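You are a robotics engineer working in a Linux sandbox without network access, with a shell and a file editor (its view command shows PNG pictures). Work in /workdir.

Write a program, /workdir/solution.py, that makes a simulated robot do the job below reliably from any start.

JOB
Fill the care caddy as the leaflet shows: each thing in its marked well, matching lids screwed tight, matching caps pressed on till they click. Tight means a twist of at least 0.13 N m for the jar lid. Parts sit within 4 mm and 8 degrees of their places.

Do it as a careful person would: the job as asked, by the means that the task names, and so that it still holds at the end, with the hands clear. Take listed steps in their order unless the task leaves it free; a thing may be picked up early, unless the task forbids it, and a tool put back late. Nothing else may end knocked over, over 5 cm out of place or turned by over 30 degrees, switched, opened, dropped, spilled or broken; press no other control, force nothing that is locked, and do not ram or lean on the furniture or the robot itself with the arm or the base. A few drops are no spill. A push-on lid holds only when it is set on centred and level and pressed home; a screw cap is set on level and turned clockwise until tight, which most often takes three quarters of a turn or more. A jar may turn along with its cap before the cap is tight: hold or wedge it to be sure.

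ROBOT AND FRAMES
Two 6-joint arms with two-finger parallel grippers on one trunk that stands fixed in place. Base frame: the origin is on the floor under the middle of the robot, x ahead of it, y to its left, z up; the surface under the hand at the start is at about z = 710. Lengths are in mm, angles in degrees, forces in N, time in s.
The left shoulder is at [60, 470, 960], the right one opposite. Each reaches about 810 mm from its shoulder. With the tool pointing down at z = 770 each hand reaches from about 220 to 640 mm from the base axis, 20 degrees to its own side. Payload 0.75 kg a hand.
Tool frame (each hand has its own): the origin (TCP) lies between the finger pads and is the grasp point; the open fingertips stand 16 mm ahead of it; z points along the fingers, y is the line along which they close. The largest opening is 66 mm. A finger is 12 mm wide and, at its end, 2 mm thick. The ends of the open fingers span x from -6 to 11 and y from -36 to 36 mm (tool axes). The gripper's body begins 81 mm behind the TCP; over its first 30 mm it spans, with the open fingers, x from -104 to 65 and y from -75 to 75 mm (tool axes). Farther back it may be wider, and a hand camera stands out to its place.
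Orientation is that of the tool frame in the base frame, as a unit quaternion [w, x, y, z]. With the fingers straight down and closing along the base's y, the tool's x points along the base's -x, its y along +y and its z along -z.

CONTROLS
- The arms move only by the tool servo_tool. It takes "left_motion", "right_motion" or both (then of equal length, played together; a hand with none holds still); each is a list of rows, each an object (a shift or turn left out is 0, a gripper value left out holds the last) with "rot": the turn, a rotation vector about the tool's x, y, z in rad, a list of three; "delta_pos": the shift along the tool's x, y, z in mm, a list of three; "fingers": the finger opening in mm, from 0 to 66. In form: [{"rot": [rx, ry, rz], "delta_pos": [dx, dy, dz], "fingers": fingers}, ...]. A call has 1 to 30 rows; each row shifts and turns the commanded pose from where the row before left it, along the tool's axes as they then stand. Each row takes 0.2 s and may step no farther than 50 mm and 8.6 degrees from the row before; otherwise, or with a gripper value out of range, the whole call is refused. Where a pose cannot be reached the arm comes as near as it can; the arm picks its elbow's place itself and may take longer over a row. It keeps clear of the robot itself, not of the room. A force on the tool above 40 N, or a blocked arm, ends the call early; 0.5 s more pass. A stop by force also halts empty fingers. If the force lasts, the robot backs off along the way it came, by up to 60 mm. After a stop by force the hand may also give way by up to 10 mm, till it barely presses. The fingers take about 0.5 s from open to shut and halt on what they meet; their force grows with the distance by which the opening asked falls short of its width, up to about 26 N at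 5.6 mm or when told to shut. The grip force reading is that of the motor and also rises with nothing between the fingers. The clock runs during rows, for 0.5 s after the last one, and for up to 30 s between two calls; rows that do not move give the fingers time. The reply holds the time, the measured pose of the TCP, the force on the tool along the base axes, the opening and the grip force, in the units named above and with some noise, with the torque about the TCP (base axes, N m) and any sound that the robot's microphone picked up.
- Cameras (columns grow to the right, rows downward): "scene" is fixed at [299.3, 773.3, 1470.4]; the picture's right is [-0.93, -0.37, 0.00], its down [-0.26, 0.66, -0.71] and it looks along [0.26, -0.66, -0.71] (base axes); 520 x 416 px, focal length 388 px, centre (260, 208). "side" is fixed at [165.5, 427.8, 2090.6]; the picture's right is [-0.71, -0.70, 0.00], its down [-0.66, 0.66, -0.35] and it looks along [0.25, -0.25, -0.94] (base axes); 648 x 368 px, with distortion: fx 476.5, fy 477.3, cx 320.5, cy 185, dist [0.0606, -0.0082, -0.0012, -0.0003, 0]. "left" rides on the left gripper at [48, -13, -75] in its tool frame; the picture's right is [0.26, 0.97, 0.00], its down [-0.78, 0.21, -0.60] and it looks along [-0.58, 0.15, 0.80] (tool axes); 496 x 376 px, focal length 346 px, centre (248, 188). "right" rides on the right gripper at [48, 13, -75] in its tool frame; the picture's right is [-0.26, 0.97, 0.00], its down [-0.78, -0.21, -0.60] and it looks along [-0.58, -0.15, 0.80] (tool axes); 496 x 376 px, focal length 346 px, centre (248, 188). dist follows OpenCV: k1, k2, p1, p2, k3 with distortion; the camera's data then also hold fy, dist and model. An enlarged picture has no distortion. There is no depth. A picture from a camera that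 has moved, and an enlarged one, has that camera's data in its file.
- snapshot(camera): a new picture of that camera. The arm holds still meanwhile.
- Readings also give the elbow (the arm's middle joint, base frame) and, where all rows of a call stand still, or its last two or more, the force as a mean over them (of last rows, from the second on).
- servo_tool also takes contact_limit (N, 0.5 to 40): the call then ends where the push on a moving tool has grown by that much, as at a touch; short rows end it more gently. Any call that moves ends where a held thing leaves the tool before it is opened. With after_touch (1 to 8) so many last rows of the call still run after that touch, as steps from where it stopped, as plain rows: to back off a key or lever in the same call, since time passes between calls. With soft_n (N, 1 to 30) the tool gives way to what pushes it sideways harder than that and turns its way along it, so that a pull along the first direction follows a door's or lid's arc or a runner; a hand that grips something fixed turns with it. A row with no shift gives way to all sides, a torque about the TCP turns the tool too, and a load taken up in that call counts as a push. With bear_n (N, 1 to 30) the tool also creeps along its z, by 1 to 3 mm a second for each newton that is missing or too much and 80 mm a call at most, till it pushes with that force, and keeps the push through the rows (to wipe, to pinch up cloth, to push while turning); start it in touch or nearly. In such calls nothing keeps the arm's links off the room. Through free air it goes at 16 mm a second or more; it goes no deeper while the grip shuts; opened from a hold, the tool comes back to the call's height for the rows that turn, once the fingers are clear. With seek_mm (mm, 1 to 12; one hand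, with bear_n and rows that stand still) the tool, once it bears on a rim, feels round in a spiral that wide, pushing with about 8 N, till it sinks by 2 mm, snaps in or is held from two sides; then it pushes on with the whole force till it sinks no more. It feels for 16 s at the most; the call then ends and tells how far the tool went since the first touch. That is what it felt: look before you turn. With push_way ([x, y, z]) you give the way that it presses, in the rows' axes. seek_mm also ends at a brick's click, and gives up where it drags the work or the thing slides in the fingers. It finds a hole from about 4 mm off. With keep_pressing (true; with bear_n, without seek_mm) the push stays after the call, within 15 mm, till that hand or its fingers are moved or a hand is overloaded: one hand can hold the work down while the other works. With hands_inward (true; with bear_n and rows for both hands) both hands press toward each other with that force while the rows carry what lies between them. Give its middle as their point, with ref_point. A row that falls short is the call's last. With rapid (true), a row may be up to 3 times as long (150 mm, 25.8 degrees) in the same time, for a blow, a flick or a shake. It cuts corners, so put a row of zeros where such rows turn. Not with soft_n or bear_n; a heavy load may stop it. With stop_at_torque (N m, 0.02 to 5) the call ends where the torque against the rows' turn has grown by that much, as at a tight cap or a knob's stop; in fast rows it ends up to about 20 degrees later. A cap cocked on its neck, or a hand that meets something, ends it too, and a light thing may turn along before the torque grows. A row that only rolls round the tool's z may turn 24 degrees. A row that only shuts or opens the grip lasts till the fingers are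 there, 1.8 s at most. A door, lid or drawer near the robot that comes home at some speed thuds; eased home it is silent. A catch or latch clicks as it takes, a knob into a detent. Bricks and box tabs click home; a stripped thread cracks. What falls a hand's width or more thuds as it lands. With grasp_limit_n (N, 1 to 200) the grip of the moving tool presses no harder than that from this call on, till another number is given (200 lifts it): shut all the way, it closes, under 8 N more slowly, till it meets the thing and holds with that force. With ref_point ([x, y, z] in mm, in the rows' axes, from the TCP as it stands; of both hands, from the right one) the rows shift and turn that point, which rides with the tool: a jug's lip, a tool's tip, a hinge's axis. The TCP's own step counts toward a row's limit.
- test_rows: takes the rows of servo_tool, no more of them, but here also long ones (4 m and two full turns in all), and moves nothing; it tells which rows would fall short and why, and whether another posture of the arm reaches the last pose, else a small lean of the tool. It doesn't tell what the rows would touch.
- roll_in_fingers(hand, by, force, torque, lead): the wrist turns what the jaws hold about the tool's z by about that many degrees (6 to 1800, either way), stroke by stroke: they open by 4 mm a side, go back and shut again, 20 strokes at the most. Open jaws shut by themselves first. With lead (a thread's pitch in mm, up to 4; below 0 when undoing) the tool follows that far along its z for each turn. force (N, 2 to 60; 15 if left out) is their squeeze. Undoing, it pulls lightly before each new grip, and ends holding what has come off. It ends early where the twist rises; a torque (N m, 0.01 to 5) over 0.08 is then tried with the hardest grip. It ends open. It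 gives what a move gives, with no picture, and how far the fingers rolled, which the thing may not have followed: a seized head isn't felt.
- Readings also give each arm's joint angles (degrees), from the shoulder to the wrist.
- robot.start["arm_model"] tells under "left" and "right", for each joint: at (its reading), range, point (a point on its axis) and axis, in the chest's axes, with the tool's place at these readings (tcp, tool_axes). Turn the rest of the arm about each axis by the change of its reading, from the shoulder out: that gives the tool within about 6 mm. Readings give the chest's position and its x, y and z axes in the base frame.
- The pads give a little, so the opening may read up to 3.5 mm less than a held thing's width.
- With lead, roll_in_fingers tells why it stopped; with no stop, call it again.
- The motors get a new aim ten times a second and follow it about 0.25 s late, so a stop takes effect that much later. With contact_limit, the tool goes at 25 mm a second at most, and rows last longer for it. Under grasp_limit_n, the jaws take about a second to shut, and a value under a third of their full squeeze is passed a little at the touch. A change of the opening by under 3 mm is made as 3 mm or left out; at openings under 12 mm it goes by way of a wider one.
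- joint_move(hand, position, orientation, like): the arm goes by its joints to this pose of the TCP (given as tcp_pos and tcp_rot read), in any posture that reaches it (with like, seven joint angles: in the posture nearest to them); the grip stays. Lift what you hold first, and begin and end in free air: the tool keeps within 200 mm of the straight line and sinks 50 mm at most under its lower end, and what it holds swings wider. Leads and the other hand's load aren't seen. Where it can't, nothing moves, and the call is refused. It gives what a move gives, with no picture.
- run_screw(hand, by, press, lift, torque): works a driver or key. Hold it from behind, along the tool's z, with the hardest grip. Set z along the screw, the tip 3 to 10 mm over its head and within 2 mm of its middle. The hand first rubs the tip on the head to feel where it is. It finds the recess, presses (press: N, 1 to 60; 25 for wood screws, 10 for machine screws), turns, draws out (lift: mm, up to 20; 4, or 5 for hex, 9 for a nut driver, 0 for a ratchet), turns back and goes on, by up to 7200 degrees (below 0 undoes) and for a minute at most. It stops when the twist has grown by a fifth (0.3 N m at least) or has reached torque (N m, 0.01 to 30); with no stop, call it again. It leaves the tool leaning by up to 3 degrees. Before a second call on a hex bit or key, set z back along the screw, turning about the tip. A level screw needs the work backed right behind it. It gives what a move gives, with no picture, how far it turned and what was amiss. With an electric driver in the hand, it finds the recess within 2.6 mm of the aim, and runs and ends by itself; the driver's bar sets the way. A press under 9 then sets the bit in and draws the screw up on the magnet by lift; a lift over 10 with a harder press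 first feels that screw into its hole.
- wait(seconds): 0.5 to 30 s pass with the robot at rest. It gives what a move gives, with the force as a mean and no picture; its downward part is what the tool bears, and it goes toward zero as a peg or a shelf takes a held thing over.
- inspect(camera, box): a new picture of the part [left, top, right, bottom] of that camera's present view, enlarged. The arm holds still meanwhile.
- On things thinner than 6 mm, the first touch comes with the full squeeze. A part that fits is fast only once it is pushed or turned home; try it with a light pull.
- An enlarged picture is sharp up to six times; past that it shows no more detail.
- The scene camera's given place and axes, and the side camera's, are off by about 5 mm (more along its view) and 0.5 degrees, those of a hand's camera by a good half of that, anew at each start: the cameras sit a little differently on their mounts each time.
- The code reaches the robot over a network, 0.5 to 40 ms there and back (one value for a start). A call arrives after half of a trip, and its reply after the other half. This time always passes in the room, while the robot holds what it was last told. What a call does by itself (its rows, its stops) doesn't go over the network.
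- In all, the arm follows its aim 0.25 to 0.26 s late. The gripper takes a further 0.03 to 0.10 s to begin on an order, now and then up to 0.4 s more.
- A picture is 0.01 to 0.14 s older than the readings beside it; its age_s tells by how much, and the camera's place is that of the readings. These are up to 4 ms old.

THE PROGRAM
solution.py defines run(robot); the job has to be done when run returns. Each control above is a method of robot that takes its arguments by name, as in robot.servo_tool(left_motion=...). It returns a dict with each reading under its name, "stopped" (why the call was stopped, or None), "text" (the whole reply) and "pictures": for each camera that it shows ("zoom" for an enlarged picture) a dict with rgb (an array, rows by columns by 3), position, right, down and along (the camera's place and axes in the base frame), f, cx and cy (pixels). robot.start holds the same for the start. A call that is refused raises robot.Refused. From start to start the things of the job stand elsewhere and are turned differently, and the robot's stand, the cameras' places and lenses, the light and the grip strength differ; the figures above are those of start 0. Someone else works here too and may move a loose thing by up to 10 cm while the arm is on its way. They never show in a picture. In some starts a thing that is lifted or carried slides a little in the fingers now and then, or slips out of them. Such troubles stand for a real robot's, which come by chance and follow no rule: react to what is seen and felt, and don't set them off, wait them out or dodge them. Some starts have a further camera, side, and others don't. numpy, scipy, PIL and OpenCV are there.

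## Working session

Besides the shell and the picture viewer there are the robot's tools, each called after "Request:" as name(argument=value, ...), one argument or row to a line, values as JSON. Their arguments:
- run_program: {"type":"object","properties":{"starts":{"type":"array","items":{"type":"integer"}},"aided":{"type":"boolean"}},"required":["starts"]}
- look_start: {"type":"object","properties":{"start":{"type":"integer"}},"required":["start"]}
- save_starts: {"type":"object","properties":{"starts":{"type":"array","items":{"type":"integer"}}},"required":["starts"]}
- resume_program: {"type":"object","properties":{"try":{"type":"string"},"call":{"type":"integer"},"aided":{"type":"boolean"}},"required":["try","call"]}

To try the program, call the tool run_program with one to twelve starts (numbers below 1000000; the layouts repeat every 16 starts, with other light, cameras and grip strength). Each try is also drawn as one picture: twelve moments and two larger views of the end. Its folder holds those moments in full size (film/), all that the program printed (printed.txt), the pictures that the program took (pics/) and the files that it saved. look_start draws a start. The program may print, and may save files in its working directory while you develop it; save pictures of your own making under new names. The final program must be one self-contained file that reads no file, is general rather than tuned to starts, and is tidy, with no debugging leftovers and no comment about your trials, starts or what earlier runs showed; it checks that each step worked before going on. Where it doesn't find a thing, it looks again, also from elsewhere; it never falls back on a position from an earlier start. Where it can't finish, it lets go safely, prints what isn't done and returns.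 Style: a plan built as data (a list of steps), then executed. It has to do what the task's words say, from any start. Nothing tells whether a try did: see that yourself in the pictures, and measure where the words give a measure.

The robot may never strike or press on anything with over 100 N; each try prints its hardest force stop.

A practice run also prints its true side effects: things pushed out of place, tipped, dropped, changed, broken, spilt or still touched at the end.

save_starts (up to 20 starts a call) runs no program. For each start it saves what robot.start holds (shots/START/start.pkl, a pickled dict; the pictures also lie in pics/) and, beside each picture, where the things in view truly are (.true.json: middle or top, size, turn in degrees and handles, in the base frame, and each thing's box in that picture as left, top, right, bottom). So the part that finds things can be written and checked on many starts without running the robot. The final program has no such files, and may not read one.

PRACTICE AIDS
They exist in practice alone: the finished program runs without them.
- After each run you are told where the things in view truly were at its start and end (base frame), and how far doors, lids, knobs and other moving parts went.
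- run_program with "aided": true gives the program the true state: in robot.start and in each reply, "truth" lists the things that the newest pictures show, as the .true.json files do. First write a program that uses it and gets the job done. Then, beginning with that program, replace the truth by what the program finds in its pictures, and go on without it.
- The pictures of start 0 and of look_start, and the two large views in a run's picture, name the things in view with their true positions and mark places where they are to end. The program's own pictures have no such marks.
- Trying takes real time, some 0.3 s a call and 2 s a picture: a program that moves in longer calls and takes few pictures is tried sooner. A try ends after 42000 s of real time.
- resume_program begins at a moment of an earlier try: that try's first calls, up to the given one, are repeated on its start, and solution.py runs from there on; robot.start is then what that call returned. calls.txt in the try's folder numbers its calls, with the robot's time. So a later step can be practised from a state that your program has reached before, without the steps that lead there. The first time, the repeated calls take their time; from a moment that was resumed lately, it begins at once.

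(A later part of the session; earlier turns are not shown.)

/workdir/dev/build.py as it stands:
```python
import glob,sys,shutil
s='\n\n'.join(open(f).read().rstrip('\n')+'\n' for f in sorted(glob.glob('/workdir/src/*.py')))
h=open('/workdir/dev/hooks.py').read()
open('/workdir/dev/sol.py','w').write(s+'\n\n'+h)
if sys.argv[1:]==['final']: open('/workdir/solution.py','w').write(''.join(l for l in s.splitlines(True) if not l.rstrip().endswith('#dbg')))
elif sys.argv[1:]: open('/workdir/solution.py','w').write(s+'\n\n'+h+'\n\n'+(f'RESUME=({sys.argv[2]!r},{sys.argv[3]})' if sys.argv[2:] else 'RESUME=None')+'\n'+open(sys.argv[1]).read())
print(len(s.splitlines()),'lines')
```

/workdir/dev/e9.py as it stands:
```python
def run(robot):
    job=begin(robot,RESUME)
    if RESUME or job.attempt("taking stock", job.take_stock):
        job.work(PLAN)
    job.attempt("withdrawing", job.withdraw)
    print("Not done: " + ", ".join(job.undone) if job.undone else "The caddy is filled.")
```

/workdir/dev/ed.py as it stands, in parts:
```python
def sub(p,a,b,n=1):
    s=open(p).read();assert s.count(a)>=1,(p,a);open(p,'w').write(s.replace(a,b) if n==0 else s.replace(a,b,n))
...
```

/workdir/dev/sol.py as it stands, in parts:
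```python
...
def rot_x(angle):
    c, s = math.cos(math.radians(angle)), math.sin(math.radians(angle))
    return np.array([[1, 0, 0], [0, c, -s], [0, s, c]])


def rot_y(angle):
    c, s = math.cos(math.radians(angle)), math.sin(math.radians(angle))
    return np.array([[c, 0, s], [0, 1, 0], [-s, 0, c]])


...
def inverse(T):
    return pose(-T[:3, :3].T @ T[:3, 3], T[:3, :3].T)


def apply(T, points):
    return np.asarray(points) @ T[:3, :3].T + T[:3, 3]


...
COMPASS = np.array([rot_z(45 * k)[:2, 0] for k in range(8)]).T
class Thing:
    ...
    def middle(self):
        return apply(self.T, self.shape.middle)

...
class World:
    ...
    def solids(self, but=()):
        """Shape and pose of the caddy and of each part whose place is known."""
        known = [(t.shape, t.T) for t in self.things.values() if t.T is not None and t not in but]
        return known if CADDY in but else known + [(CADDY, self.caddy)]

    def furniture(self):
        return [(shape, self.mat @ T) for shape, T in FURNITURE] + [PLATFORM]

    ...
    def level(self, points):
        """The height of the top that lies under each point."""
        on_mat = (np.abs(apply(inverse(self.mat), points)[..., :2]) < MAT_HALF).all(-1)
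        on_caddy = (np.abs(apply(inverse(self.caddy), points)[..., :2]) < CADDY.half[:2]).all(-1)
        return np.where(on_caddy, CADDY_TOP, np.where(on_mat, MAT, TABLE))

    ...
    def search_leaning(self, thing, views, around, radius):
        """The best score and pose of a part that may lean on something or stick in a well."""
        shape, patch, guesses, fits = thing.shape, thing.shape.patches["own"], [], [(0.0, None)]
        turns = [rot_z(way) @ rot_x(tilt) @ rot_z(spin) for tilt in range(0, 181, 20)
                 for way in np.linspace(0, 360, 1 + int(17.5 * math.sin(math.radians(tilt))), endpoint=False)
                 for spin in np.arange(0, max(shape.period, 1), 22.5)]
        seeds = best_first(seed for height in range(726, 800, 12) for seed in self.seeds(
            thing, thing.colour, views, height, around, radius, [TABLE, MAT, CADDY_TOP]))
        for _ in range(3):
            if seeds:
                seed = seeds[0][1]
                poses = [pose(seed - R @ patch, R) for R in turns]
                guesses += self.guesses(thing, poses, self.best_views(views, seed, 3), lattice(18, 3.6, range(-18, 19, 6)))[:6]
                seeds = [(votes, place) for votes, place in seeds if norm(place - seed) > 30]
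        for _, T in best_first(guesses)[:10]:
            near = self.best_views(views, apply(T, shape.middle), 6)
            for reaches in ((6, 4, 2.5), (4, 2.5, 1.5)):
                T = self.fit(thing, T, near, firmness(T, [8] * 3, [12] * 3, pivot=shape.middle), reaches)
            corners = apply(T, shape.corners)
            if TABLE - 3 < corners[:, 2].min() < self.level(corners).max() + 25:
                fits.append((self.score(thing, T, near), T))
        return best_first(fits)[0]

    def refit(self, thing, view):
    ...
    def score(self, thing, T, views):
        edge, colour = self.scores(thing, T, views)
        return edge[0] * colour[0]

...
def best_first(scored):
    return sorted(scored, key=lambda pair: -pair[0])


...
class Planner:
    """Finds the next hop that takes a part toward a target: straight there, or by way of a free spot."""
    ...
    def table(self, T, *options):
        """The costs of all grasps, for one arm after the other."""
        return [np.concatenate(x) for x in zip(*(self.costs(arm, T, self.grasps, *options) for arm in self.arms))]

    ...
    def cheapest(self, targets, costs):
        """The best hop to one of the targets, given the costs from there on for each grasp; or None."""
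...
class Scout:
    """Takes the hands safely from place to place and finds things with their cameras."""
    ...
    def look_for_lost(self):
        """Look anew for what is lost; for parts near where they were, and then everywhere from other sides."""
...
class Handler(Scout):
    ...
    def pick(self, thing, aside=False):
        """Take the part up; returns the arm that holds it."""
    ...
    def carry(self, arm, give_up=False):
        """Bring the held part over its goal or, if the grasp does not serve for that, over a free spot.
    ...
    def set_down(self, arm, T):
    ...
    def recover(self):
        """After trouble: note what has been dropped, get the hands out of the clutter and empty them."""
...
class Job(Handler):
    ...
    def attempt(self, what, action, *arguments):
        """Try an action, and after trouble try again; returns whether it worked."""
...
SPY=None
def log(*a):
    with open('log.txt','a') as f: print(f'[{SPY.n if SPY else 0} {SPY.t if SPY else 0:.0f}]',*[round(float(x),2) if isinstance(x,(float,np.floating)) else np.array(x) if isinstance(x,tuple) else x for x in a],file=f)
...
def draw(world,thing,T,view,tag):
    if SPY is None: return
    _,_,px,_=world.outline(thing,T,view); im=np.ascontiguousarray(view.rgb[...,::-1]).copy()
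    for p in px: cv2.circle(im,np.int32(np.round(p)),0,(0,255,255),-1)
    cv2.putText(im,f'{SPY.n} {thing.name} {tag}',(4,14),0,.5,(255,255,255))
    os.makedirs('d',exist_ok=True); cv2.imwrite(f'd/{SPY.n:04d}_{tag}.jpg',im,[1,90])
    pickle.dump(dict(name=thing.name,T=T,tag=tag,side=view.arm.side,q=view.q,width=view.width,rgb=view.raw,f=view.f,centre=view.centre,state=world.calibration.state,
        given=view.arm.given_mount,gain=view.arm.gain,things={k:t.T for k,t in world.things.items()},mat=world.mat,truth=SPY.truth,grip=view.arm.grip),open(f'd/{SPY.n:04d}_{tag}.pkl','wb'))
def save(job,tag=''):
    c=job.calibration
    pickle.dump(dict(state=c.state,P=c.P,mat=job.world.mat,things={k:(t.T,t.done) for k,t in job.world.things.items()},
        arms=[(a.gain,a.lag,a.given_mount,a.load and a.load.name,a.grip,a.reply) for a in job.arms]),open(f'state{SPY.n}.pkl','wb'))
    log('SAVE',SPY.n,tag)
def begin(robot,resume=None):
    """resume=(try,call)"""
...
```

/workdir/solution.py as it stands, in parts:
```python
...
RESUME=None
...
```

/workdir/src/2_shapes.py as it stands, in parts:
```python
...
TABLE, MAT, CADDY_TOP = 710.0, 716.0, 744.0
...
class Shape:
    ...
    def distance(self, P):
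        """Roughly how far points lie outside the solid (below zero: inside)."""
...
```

```bash
cd /workdir && ls runs/030_start223/*.pkl runs/030_start212/*.pkl && python3 dev/build.py dev/e9.py 030_start223 663 && python3 dev/names.py solution.py; cat dev/st.py; grep -n "SAVE" runs/030_start223/log.txt runs/030_start212/log.txt
```

```text
runs/030_start212/state1031.pkl
runs/030_start212/state1098.pkl
runs/030_start212/state1133.pkl
runs/030_start212/state1167.pkl
runs/030_start212/state1198.pkl
runs/030_start212/state1231.pkl
runs/030_start212/state1264.pkl
runs/030_start212/state1297.pkl
runs/030_start212/state1334.pkl
runs/030_start212/state136.pkl
runs/030_start212/state1371.pkl
runs/030_start212/state1488.pkl
runs/030_start212/state1541.pkl
runs/030_start212/state1598.pkl
runs/030_start212/state196.pkl
runs/030_start212/state259.pkl
runs/030_start212/state290.pkl
runs/030_start212/state376.pkl
runs/030_start212/state657.pkl
runs/030_start212/state802.pkl
runs/030_start212/state838.pkl
runs/030_start212/state899.pkl
runs/030_start223/state1009.pkl
runs/030_start223/state1066.pkl
runs/030_start223/state1119.pkl
runs/030_start223/state136.pkl
runs/030_start223/state168.pkl
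runs/030_start223/state200.pkl
runs/030_start223/state232.pkl
runs/030_start223/state319.pkl
runs/030_start223/state404.pkl
runs/030_start223/state493.pkl
runs/030_start223/state554.pkl
runs/030_start223/state617.pkl
runs/030_start223/state663.pkl
runs/030_start223/state702.pkl
runs/030_start223/state734.pkl
runs/030_start223/state766.pkl
runs/030_start223/state801.pkl
runs/030_start223/state833.pkl
runs/030_start223/state867.pkl
runs/030_start223/state899.pkl
runs/030_start223/state956.pkl
2178 lines
unused local corner in _mesh
unused local loop in _mesh
unused local half_length in slab
unused local half_width in slab
unused local corner in slab
unused local m in paced
unused local width in finger_corners
unused local side in finger_corners
unused local margin in finger_corners
unused local step in box_points
unused local width in hand_points
unused local view in edge_offsets
unused local lines in edge_offsets
unused local side in edge_offsets
unused local ring in balance
unused local thing in guesses
unused local views in guesses
unused local rate in guesses
unused local patch in search_leaning
unused local pad in search_held
unused local down in search_held
unused local cloud in best_views
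unused local pad in grasps_of
unused local pivot in picking
unused local arm in best_stop
unused local grasp in best_stop
unused local T in stroke
unused local grasps in best_stroke
unused local arm in worth
unused local distances in calibrate
unused local places in hindrance
never used: ['__getattr__', 'time']
unknown attrs: ['_replace', 'action', 'cost', 'grasp', 'opening', 'part', 'spin', 'stop']
longest line 217
import sys,re,numpy as np
np.set_printoptions(precision=1,suppress=True,linewidth=200)
def nums(s): return np.array([float(x) for x in re.findall(r'-?\d+\.?\d*(?:e-?\d+)?',s)])
for d in sys.argv[1:]:
    print('==',d);name=None
    for l in open(f'{d}/log.txt'):
        head,rest=l.split('] ',1);rest=rest.strip();br=re.findall(r'\[([^\]]*)\]',rest)
        if rest.startswith('hop'): name=rest[4:].split(' lean')[0]+' '+rest.split('lean ')[1].split()[0]
        show=False
        if rest.startswith('check'):
            sc=float(rest.split('[')[0].split()[-1]);show=sc<0.25 or np.linalg.norm(nums(br[1]))>4 or np.linalg.norm(nums(br[2]))>6
        elif rest.startswith('grip'): show=float(rest.split()[1])<0.2 or np.linalg.norm(nums(br[0]))>2.5
        elif rest.startswith('in place'):
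            sc=float(rest.split('[')[0].split()[-1]);show=sc<0.22
        elif rest.startswith('at grasp'): show=np.linalg.norm(nums(br[0]))>3.5
        elif rest.startswith('caddy'): show=rest.split()[1]=='False' or (rest.split()[2]!='0')
        elif rest.startswith('travel'): show=int(rest.split()[-1])<4
        elif rest.startswith('find'): show=float(rest.split(' [')[0].replace(' None','').split()[-1])<0.3
        elif rest.startswith(('stuck','TROUBLE')): show=True
        elif rest.startswith('STOPPED'): show='torque' not in rest
        if show: print(head+']',name,'|',re.sub(r' +',' ',rest.split(' M [')[0])[:130])
runs/030_start223/log.txt:65:[136 186] SAVE 136 purple jar
runs/030_start223/log.txt:94:[168 250] SAVE 168 teal jar
runs/030_start223/log.txt:123:[200 284] SAVE 200 yellow jar
runs/030_start223/log.txt:152:[232 315] SAVE 232 purple lid
runs/030_start223/log.txt:228:[319 452] SAVE 319 teal lid
runs/030_start223/log.txt:304:[404 588] SAVE 404 yellow lid
runs/030_start223/log.txt:383:[493 724] SAVE 493 soft brush
runs/030_start223/log.txt:437:[554 805] SAVE 554 medium brush
runs/030_start223/log.txt:493:[617 884] SAVE 617 stiff brush
runs/030_start223/log.txt:529:[663 952] SAVE 663 suede eraser
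runs/030_start223/log.txt:563:[702 996] SAVE 702 white dauber
runs/030_start223/log.txt:592:[734 1030] SAVE 734 black dauber
runs/030_start223/log.txt:621:[766 1062] SAVE 766 red dauber
runs/030_start223/log.txt:653:[801 1100] SAVE 801 blue dauber
runs/030_start223/log.txt:681:[833 1133] SAVE 833 cleaner bottle
runs/030_start223/log.txt:712:[867 1173] SAVE 867 protector bottle
runs/030_start223/log.txt:741:[899 1206] SAVE 899 freshener bottle
runs/030_start223/log.txt:790:[956 1284] SAVE 956 green cap
runs/030_start223/log.txt:839:[1009 1343] SAVE 1009 orange cap
runs/030_start223/log.txt:892:[1066 1407] SAVE 1066 pink cap
runs/030_start223/log.txt:955:[1119 1470] SAVE 1119 stiff brush
runs/030_start212/log.txt:65:[136 188] SAVE 136 purple jar
runs/030_start212/log.txt:118:[196 288] SAVE 196 teal jar
runs/030_start212/log.txt:174:[259 366] SAVE 259 yellow jar
runs/030_start212/log.txt:202:[290 396] SAVE 290 purple lid
runs/030_start212/log.txt:279:[376 535] SAVE 376 teal lid
runs/030_start212/log.txt:480:[657 910] SAVE 657 yellow lid
runs/030_start212/log.txt:602:[802 1122] SAVE 802 soft brush
runs/030_start212/log.txt:633:[838 1167] SAVE 838 medium brush
runs/030_start212/log.txt:686:[899 1255] SAVE 899 stiff brush
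runs/030_start212/log.txt:799:[1031 1460] SAVE 1031 suede eraser
runs/030_start212/log.txt:853:[1098 1616] SAVE 1098 white dauber
runs/030_start212/log.txt:883:[1133 1666] SAVE 1133 black dauber
runs/030_start212/log.txt:913:[1167 1711] SAVE 1167 red dauber
runs/030_start212/log.txt:940:[1198 1752] SAVE 1198 blue dauber
runs/030_start212/log.txt:969:[1231 1795] SAVE 1231 cleaner bottle
runs/030_start212/log.txt:998:[1264 1845] SAVE 1264 protector bottle
runs/030_start212/log.txt:1027:[1297 1884] SAVE 1297 freshener bottle
runs/030_start212/log.txt:1061:[1334 1924] SAVE 1334 green cap
runs/030_start212/log.txt:1096:[1371 1966] SAVE 1371 orange cap
runs/030_start212/log.txt:1199:[1488 2070] SAVE 1488 pink cap
runs/030_start212/log.txt:1262:[1541 2132] SAVE 1541 teal lid
runs/030_start212/log.txt:1315:[1598 2197] SAVE 1598 suede eraser
```

```bash
cd /workdir && grep -h -E "stuck|lowered" runs/030_start221/log.txt | cut -c1-220 | tail -32; echo; grep -h -E "stuck" runs/030_start21[23]/log.txt | cut -c1-220
```

```text
[260 384]    lowered off [ 0.3  -1.01  0.21] rot [-0.07 -0.11 -0.06] F [ 0.2 -0.4  5.8] M [0.15 0.23 0.02] lag [-0.23  0.6   0.72  0.16 -0.78 -0.11] w 39.1
[319 458]    lowered off [0.48 0.4  0.41] rot [ 0.16 -0.16 -0.21] F [-3.9  3.9  6.3] M [ 0.06  0.13 -0.15] lag [ 0.06  0.85  0.68  0.21 -0.36  0.24] w 39.1
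[380 556]    lowered off [-0.51 -0.84  0.64] rot [-0.19 -0.1  -0.12] F [-10.2  11.7   7.9] M [-0.16  0.2  -0.01] lag [-0.18  1.39  0.39  0.05 -0.11  0.03] w 39.1
[410 596]    lowered off [ 0.53 -0.72  4.87] rot [-0.11 -0.26 -0.22] F [ 8.4 -7.2  9.4] M [0.08 0.42 0.11] lag [ 0.39  0.88  1.02  0.46 -0.42 -0.04] w 36.1
[525 781]    lowered off [0.05 0.3  5.39] rot [-0.13  0.01  0.02] F [-4.5  3.8  8.6] M [0.28 0.31 0.11] lag [ 0.22  1.19 -0.04 -0.05 -0.51 -0.22] w 36.1
[614 923]    lowered off [0.56 1.27 2.94] rot [ 0.21 -0.15 -0.2 ] F [-12.  -12.4   7. ] M [ 0.05  0.02 -0.01] lag [-0.34  1.11 -0.1  -0.39  0.51  0.29] w 36.9
[784 1149]    lowered off [-0.55 -0.58 -0.72] rot [-0.21  0.11 -0.18] F [-16.6  10.9   8.8] M [-0.19 -0.05 -0.11] lag [-0.58  1.03  0.81 -0.18 -0.74  0.15] w 25.8
[815 1185]    lowered off [ 0.06 -1.   -1.85] rot [-0.19 -0.19  0.04] F [-16.3  12.    6.9] M [-0.12  0.1   0.01] lag [-0.15  0.85 -0.   -0.22 -0.17 -0.06] w 25.8
[970 1479]    lowered off [ 1.34  0.18 -0.45] rot [ 0.23 -0.36 -0.07] F [-6.6 -6.   9.7] M [-0.18  0.2   0.  ] lag [ 0.3   1.35 -0.2  -0.46 -0.42  0.29] w 25.8
[1004 1516]    lowered off [ 0.49  0.81 -2.61] rot [ 0.14 -0.18  0.14] F [-13.1 -11.3   7.1] M [-0.03 -0.09 -0.12] lag [ 0.2   0.86  0.2  -0.12 -0.64  0.22] w 20.1
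[1039 1555]    stuck off [-0.29 -1.1  10.98] rot [-0.06  0.12 -0.2 ] F [-2.5 -1.7  3.6] M [ 0.35 -0.22 -0.06] lag [-0.07  1.08 -0.12  0.04  0.72 -0.47] w 20.9
[1060 1572]    stuck off [-0.13 -0.27 20.08] rot [-0.33  0.07  0.09] F [-10.4  -8.3   8.6] M [ 0.3  -0.22  0.05] lag [-0.21  1.87  0.99  0.35  0.78 -0.06] w 21.3
[1076 1584]    stuck off [ 0.78  1.41 20.03] rot [ 0.14 -0.14  0.21] F [-8.9 -7.2  9.9] M [ 0.2  -0.12  0.04] lag [ 0.01  1.7   0.9  -0.37  1.31  0.38] w 21.3
[1093 1597]    stuck off [ 2.51  1.03 20.27] rot [ 0.12 -0.18  0.05] F [ 8.3  7.9 10.7] M [-0.17  0.03 -0.1 ] lag [-0.26  1.68  1.22 -0.23  0.96  0.13] w 21.3
[1111 1611]    stuck off [-1.26  2.35 20.56] rot [-0.12  0.15  0.11] F [-10.1  -8.9  10.4] M [ 0.36 -0.11  0.06] lag [-1.07  1.63  1.92 -0.24 -0.07 -0.36] w 21.3
[1127 1623]    stuck off [ 0.16 -1.24 19.86] rot [-0.09  0.11 -0.16] F [-11.7 -10.6   7.5] M [ 0.25 -0.21 -0.06] lag [ 0.56  1.25  1.32 -0.19  0.39 -0.78] w 21.3
[1145 1636]    stuck off [ 1.63  1.59 20.56] rot [-0.15  0.14 -0.17] F [-1.3 -0.1 10.3] M [ 0.02  0.17 -0.03] lag [-0.33  1.04  2.99  0.08 -0.88 -1.02] w 21.3
[1166 1652]    lowered off [0.55 0.96 0.56] rot [ 0.44 -0.41 -0.08] F [6.  4.5 6.5] M [-0.27  0.27 -0.08] lag [ 0.22  1.25  0.44 -0.01  0.35 -0.09] w 21.3
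[1197 1683]    lowered off [1.3  1.02 0.87] rot [ 0.38 -0.35 -0.21] F [-7.4 -6.7  5.9] M [ 0.1   0.09 -0.04] lag [ 0.19  1.11  0.37  0.13  0.08 -0.23] w 20.9
[1231 1716]    lowered off [1.4  1.47 0.5 ] rot [ 0.29 -0.19 -0.06] F [-6.5 -4.3  9.4] M [-0.12  0.29  0.02] lag [-0.09  1.04  1.2  -0.11 -0.72  0.07] w 21.3
[1263 1746]    lowered off [2.76 2.19 1.24] rot [ 0.53 -0.57 -0.08] F [-1.5  0.   7.6] M [-0.18  0.35 -0.06] lag [-0.09  0.99  0.52 -0.55 -0.48  0.2 ] w 21.3
[1299 1787]    lowered off [-0.16 -0.01  0.24] rot [-0.07  0.08  0.09] F [-10.4   5.8   6.1] M [0.17 0.32 0.05] lag [ 0.19  1.13  0.09 -0.42 -0.65  0.94] w 31.5
[1330 1819]    lowered off [-0.35  1.06 -0.17] rot [-0.02  0.02  0.4 ] F [-12.4  11.1   6.9] M [ 0.    0.09 -0.11] lag [ 0.31  1.12 -0.36  0.41  0.04 -0.23] w 31.5
[1366 1857]    lowered off [-0.07 -0.74 -0.47] rot [-0.1   0.03 -0.04] F [-15.5  15.1   6.6] M [0.   0.11 0.03] lag [ 0.51  1.18  1.13 -0.22 -0.82  0.21] w 31.5
[1400 1897]    lowered off [ 1.91 -1.17  0.9 ] rot [-0.07 -0.31  0.23] F [ 7.8 -6.1  9.1] M [ 0.13  0.24 -0.08] lag [-0.07  0.7   0.91  0.    0.12  0.17] w 29.3
[1463 1960]    lowered off [ 1.56 -1.53  1.82] rot [-0.21 -0.37 -0.22] F [ 6.2 -5.4  6.7] M [0.07 0.2  0.15] lag [-0.41  1.59  0.15 -0.11  0.46 -0.1 ] w 29.3
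[1505 2002]    stuck off [0.46 0.1  9.03] rot [-0.04  0.2   0.15] F [-9.1  6.7  9.4] M [-0.24  0.06  0.06] lag [-0.26  1.8   1.18  0.17  0.28 -0.54] w 29.6
[1526 2018]    lowered off [ 1.65 -1.13  1.28] rot [-0.25 -0.37  0.09] F [-6.7  5.2  6.8] M [0.08 0.03 0.09] lag [-0.07  1.69  0.47 -0.04 -0.28 -0.12] w 29.3

[727 1005]    stuck off [0.93 0.44 9.02] rot [-0.22 -0.16  0.1 ] F [ 5.1 -1.8 11.2] M [ 0.06  0.23 -0.06] lag [ 0.81  2.02  0.1   0.56  0.69 -0.01] w 36.2
[1401 2000]    stuck off [0.46 0.11 9.47] rot [ 0.01 -0.01 -0.06] F [ 7.3 -0.3 10.6] M [0.14 0.01 0.02] lag [0.99 1.64 0.95 0.22 1.04 0.5 ] w 29.4
[1422 2016]    stuck off [ 0.43 -0.02  9.52] rot [0.24 0.14 0.02] F [-7.1  3.8  7.9] M [-0.02 -0.2   0.  ] lag [0.12 1.56 0.61 0.13 0.12 0.2 ] w 29.4
[1440 2031]    stuck off [0.89 0.02 9.34] rot [-0.06 -0.13 -0.04] F [-0.3  1.5  8.8] M [ 0.04 -0.27  0.03] lag [ 0.44  1.72  0.46  0.32  1.55 -0.17] w 29.4
[1458 2045]    stuck off [ 3.21 -0.11  9.1 ] rot [ 0.1  -0.4  -0.12] F [-1.2  2.8 10.1] M [-0.13 -0.13 -0.1 ] lag [0.51 1.76 0.58 0.05 1.03 0.07] w 29.4
[1149 1616]    stuck off [1.09 0.07 9.7 ] rot [-0.12 -0.14  0.14] F [ 4.4 -1.8 11. ] M [-0.04  0.09 -0.03] lag [ 0.62  1.24  0.7   0.14  0.49 -0.12] w 29.7
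[1220 1683]    stuck off [ 0.36 -1.08  9.54] rot [ 0.01  0.13 -0.3 ] F [-10.4   4.5  10.7] M [-0.05 -0.08 -0.14] lag [ 0.03  1.22  1.5  -0.34 -0.12  0.28] w 29.7
[1240 1699]    stuck off [0.   0.28 8.72] rot [0.04 0.14 0.16] F [-4.1  1.6  7.9] M [ 0.04 -0.06  0.13] lag [ 0.18  1.76  0.12  0.17  0.49 -0.36] w 29.7
```

Request:
resume_program(
  try="030_start223",
  call=663,
)

```text
start 223: the program ran to its end; ended at 1659 s after 536 calls; force stops 0; side effects: none; picture: runs/031_start223/film.png
truly, at the start (base frame, mm): care caddy middle [459.0, -94.0, 730.0], turned 4.0 degrees; cleaner bottle middle [520.0, 316.0, 763.0], turned 96.0 degrees; protector bottle middle [578.0, 150.0, 763.0], turned -7.0 degrees; freshener bottle middle [466.0, 429.0, 727.0], turned 180.0 degrees; paint dauber middle [600.0, -375.0, 755.0], turned -90.0 degrees; paint dauber middle [582.0, -241.0, 755.0], turned -176.0 degrees; paint dauber middle [600.0, -430.0, 755.0], turned -90.0 degrees; paint dauber middle [587.0, -301.0, 755.0], turned 58.0 degrees; soft sneaker brush middle [437.0, 180.0, 736.0], turned 0.0 degrees; medium sneaker brush middle [364.0, 333.0, 736.0], turned -146.0 degrees; stiff sneaker brush middle [337.0, 264.0, 733.0], turned 5.0 degrees; cream jar middle [531.0, -334.0, 738.0], turned 166.0 degrees; cream jar middle [538.0, -425.0, 738.0], turned -90.0 degrees; cream jar middle [538.0, -275.0, 738.0], turned -90.0 degrees; suede eraser middle [392.0, -483.0, 732.0], turned -62.0 degrees; spray cap middle [594.0, 307.0, 729.0], turned -83.0 degrees
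truly, at the end (base frame, mm): care caddy middle [460.0, -93.0, 730.0], turned 3.0 degrees; cleaner bottle middle [328.0, -31.0, 771.0], turned 55.0 degrees; protector bottle middle [386.0, -27.0, 771.0], turned -46.0 degrees; freshener bottle middle [444.0, -24.0, 771.0], turned 88.0 degrees; paint dauber middle [494.0, -20.0, 763.0], turned -38.0 degrees; paint dauber middle [530.0, -19.0, 763.0], turned -156.0 degrees; paint dauber middle [566.0, -16.0, 763.0], turned -37.0 degrees; paint dauber middle [602.0, -14.0, 763.0], turned 121.0 degrees; soft sneaker brush middle [352.0, -90.0, 744.0], turned -177.0 degrees; medium sneaker brush middle [460.0, -83.0, 744.0], turned 3.0 degrees; stiff sneaker brush middle [217.0, 12.0, 730.0], turned -93.0 degrees; cream jar middle [341.0, -151.0, 746.0], turned 90.0 degrees; cream jar middle [415.0, -147.0, 746.0], turned -90.0 degrees; cream jar middle [489.0, -143.0, 746.0], turned -90.0 degrees; suede eraser middle [574.0, -138.0, 743.0], turned 3.0 degrees; spray cap middle [328.0, -31.0, 811.0], turned -111.0 degrees
stiff brush: the stiff brush is not where it was
stiff brush: no hand can take it there
stiff brush: no hand can take it there
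stiff brush: no hand can take it there
stiff brush: no hand can take it there
stiff brush: no hand can take it there
stiff brush: no hand can take it there
stiff brush: no hand can take it there
stiff brush: no hand can take it there
stiff brush: no hand can take it there
stiff brush: no hand can take it there
stiff brush: no hand can take it there
Not done: stiff brush
```

```bash
cd /workdir && head -60 runs/031_start223/log.txt | cut -c1-200; ls runs/031_start223/d | head -20
```

```text
[663 0] SAVE 663 stiff brush
[663 0] hop stiff brush right lean 25.05 open 47.0 None 5.78
[663 0] travel right 0 0 11
[666 959]    caddy None 0 [0 0] [464.18 -92.62   3.8 ]
[666 959] check stiff brush 0.12 [0.18 0.44] [ -0.54 -35.22   0.03] [ -0.     0.02 -11.22]
[666 959] TROUBLE stiff brush the stiff brush is not where it was
[670 964] travel right 0 0 11
[671 968] travel left 0 0 11
[674 974]    caddy True 0 [86.   85.    1.53] [464.15 -92.66   3.83]
[674 974] travel left 0 0 11
[677 978]    caddy True 0 [452.   427.     0.39] [464.13 -92.69   3.8 ]
[677 978] travel left 0 0 11
[680 981]    caddy True 0 [692.   649.     0.27] [464.11 -92.72   3.8 ]
[680 981] leaning 0.35 0.44
[680 981] find stiff brush 0.35 [222.12  11.19 743.14] [ 0.1  -0.12 -0.99]
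[680 981] TROUBLE stiff brush no hand can take it there
[682 1013] TROUBLE stiff brush no hand can take it there
[684 1020] TROUBLE stiff brush no hand can take it there
[686 1028] TROUBLE stiff brush no hand can take it there
[688 1035] TROUBLE stiff brush no hand can take it there
[688 1035] SAVE 688 suede eraser
[690 1042] hop suede eraser right lean 9.36 open 42.0 None 3.13
[690 1042] travel left 0 0 11
[691 1047] travel right 0 0 11
[694 1051]    caddy None 0 [0 0] [464.11 -92.72   3.8 ]
[694 1051] check suede eraser 0.59 [0.64 0.89] [ 0.55  0.19 -0.33] [-0.24 -0.29 -0.62]
[696 1054]       in [ 0.08 -0.6  -0.49] 2.8
[697 1055]       in [ 0.13 -0.41  0.79] 3.2
[698 1056]       in [-0.74 -0.62 -0.39] 4.9
[699 1056]       in [ 0.77 -0.18 -0.05] 4.1
[699 1056] at grasp [ 0.77 -0.18 -0.05] 4.1
[701 1059] closed 20.3 22 28.3 [ 1.16 -0.58 -0.02]
[703 1060] grip 0.72 foot [-0.43 -0.3   2.88] turn [ 0.25  0.65 -0.83] w 20.3
[704 1061] travel right 840 48 11
[707 1068]    held [0.69 0.58 0.45 0.47]
[707 1068] grip 0.57 foot [-0.11 -0.06  0.28] turn [ 0.08 -0.02 -0.01] w 20.3
[707 1068]    caddy True 0 [101.    86.     3.98] [464.22 -92.53   3.8 ]
[709 1070]       sink [-0.55  0.05 30.25] -5.0 2.0
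[710 1070]       sink [-0.76 -0.08 30.34] -2.6 2.0
[711 1071]       sink [ 0.7   1.27 30.82] -1.1 2.0
[712 1072]       sink [ 1.95  0.83 31.2 ] 1.1 2.0
[713 1072]       sink [-0.2  -1.4  27.98] 1.7 2.0
[714 1073]       sink [ 2.04  0.42 26.41] 2.4 2.0
[715 1074]       sink [ 0.55  1.63 23.82] 2.2 2.0
[716 1075]       sink [-2.1  -0.44 16.76] 2.5 2.0
[717 1075]       sink [-0.21  1.21 14.54] 2.7 2.0
[718 1076]       sink [ 1.33  1.12 12.53] 3.2 2.0
[719 1077]       sink [1.16 0.34 9.32] 3.9 2.0
[720 1078]       sink [ 0.33 -0.18  4.84] 3.6 2.0
[721 1078]       sink [ 0.09 -0.22  0.72] 2.9 2.0
[722 1079]       sink [ 0.25 -0.11 -1.74] 5.1 2.0
[723 1080]       sink [ 0.59 -0.01 -1.91] 7.9 2.0
[723 1080]    lowered off [ 0.59 -0.01 -1.91] rot [ 0.04 -0.15 -0.04] F [-1.  -1.9  7.9] M [-0.14  0.2  -0.07] lag [ 0.02  1.47  0.35  0.18 -0.42 -0.34] w 20.3
[728 1085]    caddy True 0 [190.   166.     1.35] [464.06 -92.33   3.61]
[728 1085] in place suede eraser 0.59 [0.68 0.8 ] [-1.36 -0.49 -1.  ] 0.7
[728 1085] SAVE 728 white dauber
[728 1085] hop white dauber right lean 20.02 open 42.0 None 2.56
[728 1085] travel right 0 0 11
[731 1089]    caddy None 0 [0 0] [464.06 -92.33   3.61]
[731 1089] check white dauber 0.64 [0.71 0.84] [-0.55  1.44  0.06] [-0.07 -0.04 -0.19]
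0666_check.jpg
0666_check.pkl
0680_found.jpg
0680_found.pkl
0694_check.jpg
0694_check.pkl
0703_grip.jpg
0703_grip.pkl
0707_grip.jpg
0707_grip.pkl
0728_place.jpg
0728_place.pkl
0731_check.jpg
0731_check.pkl
0740_grip.jpg
0740_grip.pkl
0744_grip.jpg
0744_grip.pkl
0759_place.jpg
0759_place.pkl
```

```bash
cd /workdir && cat dev/mont.py; ls runs/031_start223/pics | head -20; sed -n 490,530p runs/030_start223/log.txt | cut -c1-200; python3 dev/mont.py v/a.png 2 1.5 runs/031_start223/d/0666_check.jpg runs/031_start223/d/0680_found.jpg
```

```text
import sys,cv2,numpy as np
def mont(ims,cols,out,scale=1):
    ims=[cv2.imread(i) if isinstance(i,str) else i for i in ims]
    ims=[i for i in ims if i is not None]
    ims=[cv2.resize(i,None,fx=scale,fy=scale,interpolation=cv2.INTER_CUBIC if scale>1 else cv2.INTER_AREA) for i in ims]
    h=max(i.shape[0] for i in ims);w=max(i.shape[1] for i in ims)
    rows=(len(ims)+cols-1)//cols
    M=np.zeros((rows*h,cols*w,3),np.uint8)
    for k,i in enumerate(ims):
        M[k//cols*h:k//cols*h+i.shape[0],k%cols*w:k%cols*w+i.shape[1]]=i
    cv2.imwrite(out,M)
if __name__=='__main__':
    mont(sys.argv[4:],int(sys.argv[2]),sys.argv[1],float(sys.argv[3]))
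1003_left.json
1003_left.png
1013_left.json
1013_left.png
1017_left.json
1017_left.png
1026_left.json
1026_left.png
1030_left.json
1030_left.png
1045_left.json
1045_left.png
1048_left.json
1048_left.png
1057_left.json
1057_left.png
1061_left.json
1061_left.png
1080_left.json
1080_left.png
[612 879]    lowered off [ 0.2   1.32 -0.67] rot [ 0.2  -0.42  0.15] F [-0.8 -1.8 10.2] M [-0.05  0.28  0.1 ] lag [ 0.45  1.46  0.47  0.09 -0.08  0.29] w 26.0
[617 884]    caddy True 0 [355.   331.     0.58] [464.46 -92.35   3.72]
[617 884] in place medium brush 0.56 [0.61 0.88] [-0.26  0.63  0.3 ] 0.31
[617 884] SAVE 617 stiff brush
[617 884] hop stiff brush left lean -0.76 open 47.0 [276.  80. 710.] 9.25
[617 884] travel right 0 0 11
[618 890] travel left 0 0 11
[621 894]    caddy None 0 [0 0] [464.46 -92.35   3.72]
[621 894] check stiff brush 0.59 [0.71 0.74] [-2.07  0.79 -0.34] [-0.41  1.44  3.67]
[623 897]       in [-2.54 -1.27  0.04] 3.3
[624 897]       in [ 1.14 -0.17  0.29] 2.8
[625 898]       in [0.51 0.35 0.27] 4.5
[626 899]       in [0.55 2.12 0.21] 2.5
[627 900]       in [-0.78  1.48 -0.99] 3.4
[627 900] at grasp [-0.78  1.48 -0.99] 3.4
[629 902] closed 26.0 27 28.3 [-1.95  1.74 -1.31]
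[631 903] grip 0.6 foot [-0.63  0.01  0.81] turn [ 0.24  0.13 -0.52] w 26.0
[632 905] travel left 0 0 11
[635 910]    held [0.56 0.49 0.34 0.47]
[635 910] grip 0.47 foot [-0.15  0.08 -0.34] turn [ 0.03 -0.43 -0.24] w 26.0
[635 910]    caddy True 0 [49.   46.    1.61] [464.2  -92.61   3.8 ]
[637 913]       sink [ 0.56 -0.74 10.48] 3.2 2.4
[638 914]       sink [-0.04  0.39  7.36] 3.8 2.4
[639 915]       sink [-2.67  1.29  1.6 ] 3.3 2.4
[640 915]       sink [-0.39 -0.88  0.24] 7.1 2.4
[640 915]    set down off [-0.32 -0.99  0.24] rot [-0.33 -0.2  -0.02] F [-0.1  0.3  7.1] M [0.35 0.17 0.06] lag [-0.25  1.1  -0.05  0.17 -0.13 -0.22] w 26.0
[645 921]    caddy True 0 [86.   80.    0.02] [464.18 -92.62   3.8 ]
[645 921] check stiff brush 0.6 [0.72 0.75] [-0.36  3.13  0.23] [ 0.01  0.05 -0.67]
[645 921] hop stiff brush right lean 25.01 open 47.0 None 3.71
[645 921] travel left 0 0 11
[646 925] travel right 0 0 11
[649 931]    caddy None 0 [0 0] [464.18 -92.62   3.8 ]
[649 931] check stiff brush 0.25 [0.33 0.66] [-53.6  -46.83  -0.05] [-0.   -0.07 11.59]
[649 931] TROUBLE stiff brush no hand can take it there
[653 937] TROUBLE stiff brush no hand can take it there
[657 943] TROUBLE stiff brush no hand can take it there
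[659 946] TROUBLE stiff brush no hand can take it there
[661 949] TROUBLE stiff brush no hand can take it there
[663 952] TROUBLE stiff brush no hand can take it there
[663 952] SAVE 663 suede eraser
[665 955] hop suede eraser right lean 9.36 open 42.0 None 3.13
```

View /workdir/v/a.png

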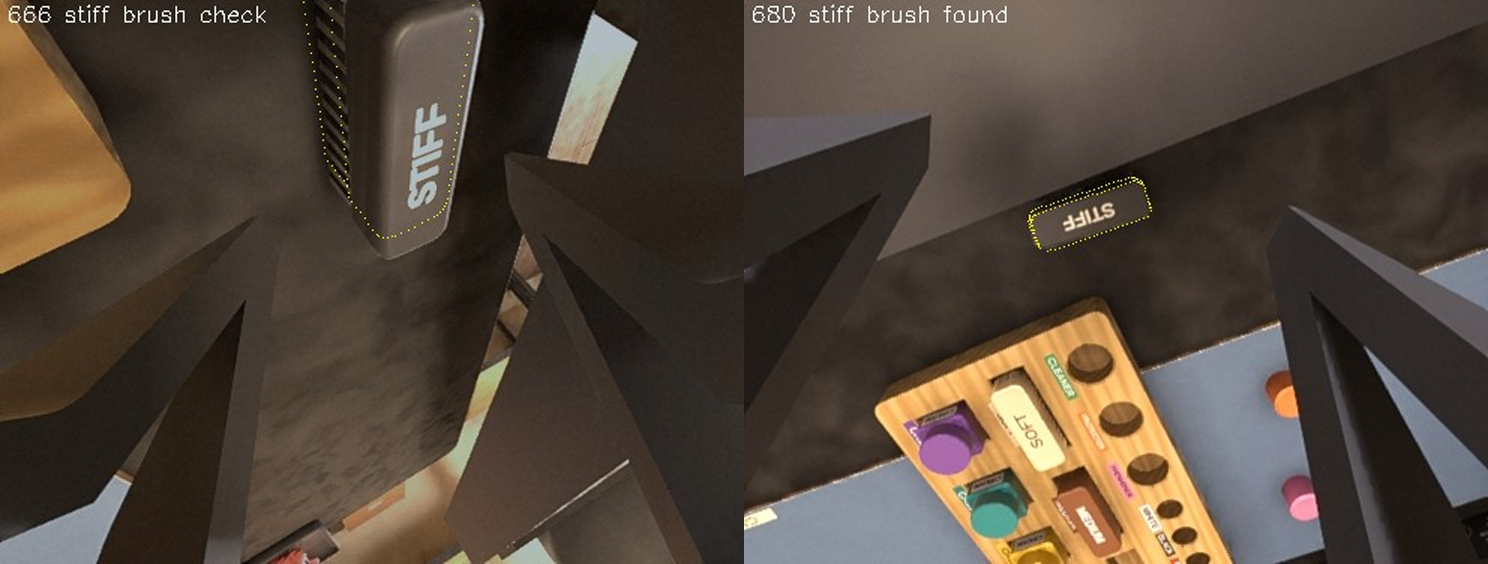

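```bash
cd /workdir && cat dev/ed.py
python3 - <<'E'
import sys; sys.path.insert(0,'dev')
from ed import *
sub(W,'''            corners = apply(T, shape.corners)
            if TABLE - 3 < corners[:, 2].min() < self.level(corners).max() + 25:
                fits.append((self.score(thing, T, near), T))
        return best_first(fits)[0]
''','''            if apply(T, shape.corners)[:, 2].min() > TABLE - 3:
                fits.append((self.score(thing, T, near) * (1 if self.is_borne(thing, T) else 0.5), T))
        return best_first(fits)[0]

    def is_borne(self, thing, T):
        """Whether the part touches something on all sides of its middle, so that it can stay at pose T."""
        points = apply(T, np.r_[thing.shape.corners, thing.shape.skin])
        gaps = [shape.distance(apply(inverse(S), points)) for shape, S in self.solids([thing]) + self.furniture()]
        feet = points[np.min([points[:, 2] - TABLE, *gaps], 0) < 4] - apply(T, thing.shape.middle)
        return (feet[:, :2] @ COMPASS > -10).any(0).all()
''')
E
cat > dev/e12.py <<'E'
def turn_to(job,thing,rest,period=360):
    keep=Planner.next_hop
    def next_hop(self):
        stops=[S for S,_ in self.stops([(rest,period),(rest,1)])]
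        return self.cheapest(stops,np.array([self.table(S,(7,))[0] for S in stops]))
    Planner.next_hop=next_hop
    try:
        arm=job.pick(thing); job.set_down(arm,job.carry(arm)[0])
    finally: Planner.next_hop=keep
def shoot(job,thing,tag):
    for v in job.views_of(np.r_[thing.middle[:2],MAT],job.arms,(-35,35)): draw(job.world,thing,thing.T,v,tag); SPY.n+=0
def views_of(self,place,arms,swings,_f=Scout.views_of):
    return _f(self,place,arms,swings)
def shoot(job,thing,tag):
    for arm in job.arms:
        for swing in (-35,35):
            for v in job.views_of(np.r_[thing.middle[:2],MAT],[arm],(swing,)): draw(job.world,thing,thing.T,v,tag)
def run(robot):
    job=begin(robot,RESUME)
    if not RESUME: job.attempt("taking stock", job.take_stock)
    t=job.world.things
    for name,rests in [('purple lid',[rot_x(90),rot_x(180)]),('green cap',[rot_x(90),rot_x(180)]),('suede eraser',[rot_y(90),rot_x(180)]),('red dauber',[rot_x(90)]),('yellow lid',[rot_x(90),rot_x(180)]),('pink cap',[rot_x(90),rot_x(180)])]:
        for k,rest in enumerate(rests):
            try:
                if job.troubled: job.recover(); job.troubled=False; job.look_for_lost()
                turn_to(job,t[name],rest); shoot(job,t[name],'turned')
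            except Exception as e:
                import traceback; log('TROUBLE',traceback.format_exc()); print(name,k,e); job.troubled=True
    save(job,'turned')
    job.attempt("withdrawing", job.withdraw)
E
python3 dev/build.py dev/e12.py
```

```text
def sub(p,a,b,n=1):
    s=open(p).read();assert s.count(a)>=1,(p,a);open(p,'w').write(s.replace(a,b) if n==0 else s.replace(a,b,n))
def between(p,a,b,new):
    s=open(p).read();i=s.index(a);j=s.index(b,i) if b else len(s);open(p,'w').write(s[:i]+new+s[j:])
G,S,A,V,W,P,L,J=[f'/workdir/src/{n}.py' for n in '1_geometry 2_shapes 3_arm 4_views 5_world 6_plan 7_looking 8_job'.split()]
2184 lines
```

Request:
run_program(
  starts=[224],
)

```text
start 224: the program ran to its end; ended at 1429 s after 754 calls; force stops 0; side effects: none; picture: runs/032_start224/film.png
truly, at the start (base frame, mm): care caddy middle [514.0, 50.0, 730.0], turned -90.0 degrees; cleaner bottle middle [594.0, 350.0, 763.0], turned -90.0 degrees; protector bottle middle [620.0, 262.0, 763.0], turned -124.0 degrees; freshener bottle middle [532.0, 365.0, 763.0], turned -152.0 degrees; paint dauber middle [600.0, -275.0, 755.0], turned -90.0 degrees; paint dauber middle [607.0, -181.0, 755.0], turned -156.0 degrees; paint dauber middle [600.0, -330.0, 755.0], turned -90.0 degrees; paint dauber middle [509.0, -378.0, 749.0], turned -8.0 degrees; soft sneaker brush middle [437.0, 252.0, 736.0], turned -3.0 degrees; medium sneaker brush middle [298.0, 307.0, 730.0], turned 123.0 degrees; stiff sneaker brush middle [393.0, 456.0, 736.0], turned -81.0 degrees; cream jar middle [538.0, -250.0, 738.0], turned -90.0 degrees; cream jar middle [538.0, -325.0, 738.0], turned -90.0 degrees; cream jar middle [270.0, -138.0, 732.0],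 turned -57.0 degrees; suede eraser middle [349.0, -260.0, 733.0], turned -147.0 degrees; spray cap middle [526.0, 441.0, 729.0], turned -143.0 degrees
truly, at the end (base frame, mm): care caddy middle [514.0, 50.0, 730.0], turned -90.0 degrees; cleaner bottle middle [594.0, 350.0, 763.0], turned -90.0 degrees; protector bottle middle [620.0, 262.0, 763.0], turned -124.0 degrees; freshener bottle middle [532.0, 365.0, 763.0], turned -152.0 degrees; paint dauber middle [600.0, -275.0, 755.0], turned -90.0 degrees; paint dauber middle [607.0, -181.0, 755.0], turned -156.0 degrees; paint dauber middle [298.0, 86.0, 749.0], turned -27.0 degrees; paint dauber middle [509.0, -378.0, 749.0], turned -8.0 degrees; soft sneaker brush middle [289.0, 264.0, 730.0], turned -30.0 degrees; medium sneaker brush middle [310.0, -69.0, 730.0], turned 121.0 degrees; stiff sneaker brush middle [393.0, 456.0, 736.0], turned -81.0 degrees; cream jar middle [538.0, -250.0, 738.0], turned -90.0 degrees; cream jar middle [538.0, -325.0, 738.0], turned -90.0 degrees; cream jar middle [270.0, -138.0, 732.0], turned -57.0 degrees; suede eraser middle [290.0, 172.0, 729.0], turned -149.0 degrees; spray cap middle [282.0, 0.0, 723.0], turned -80.0 degrees
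purple lid 0 the purple lid is not where it was
```

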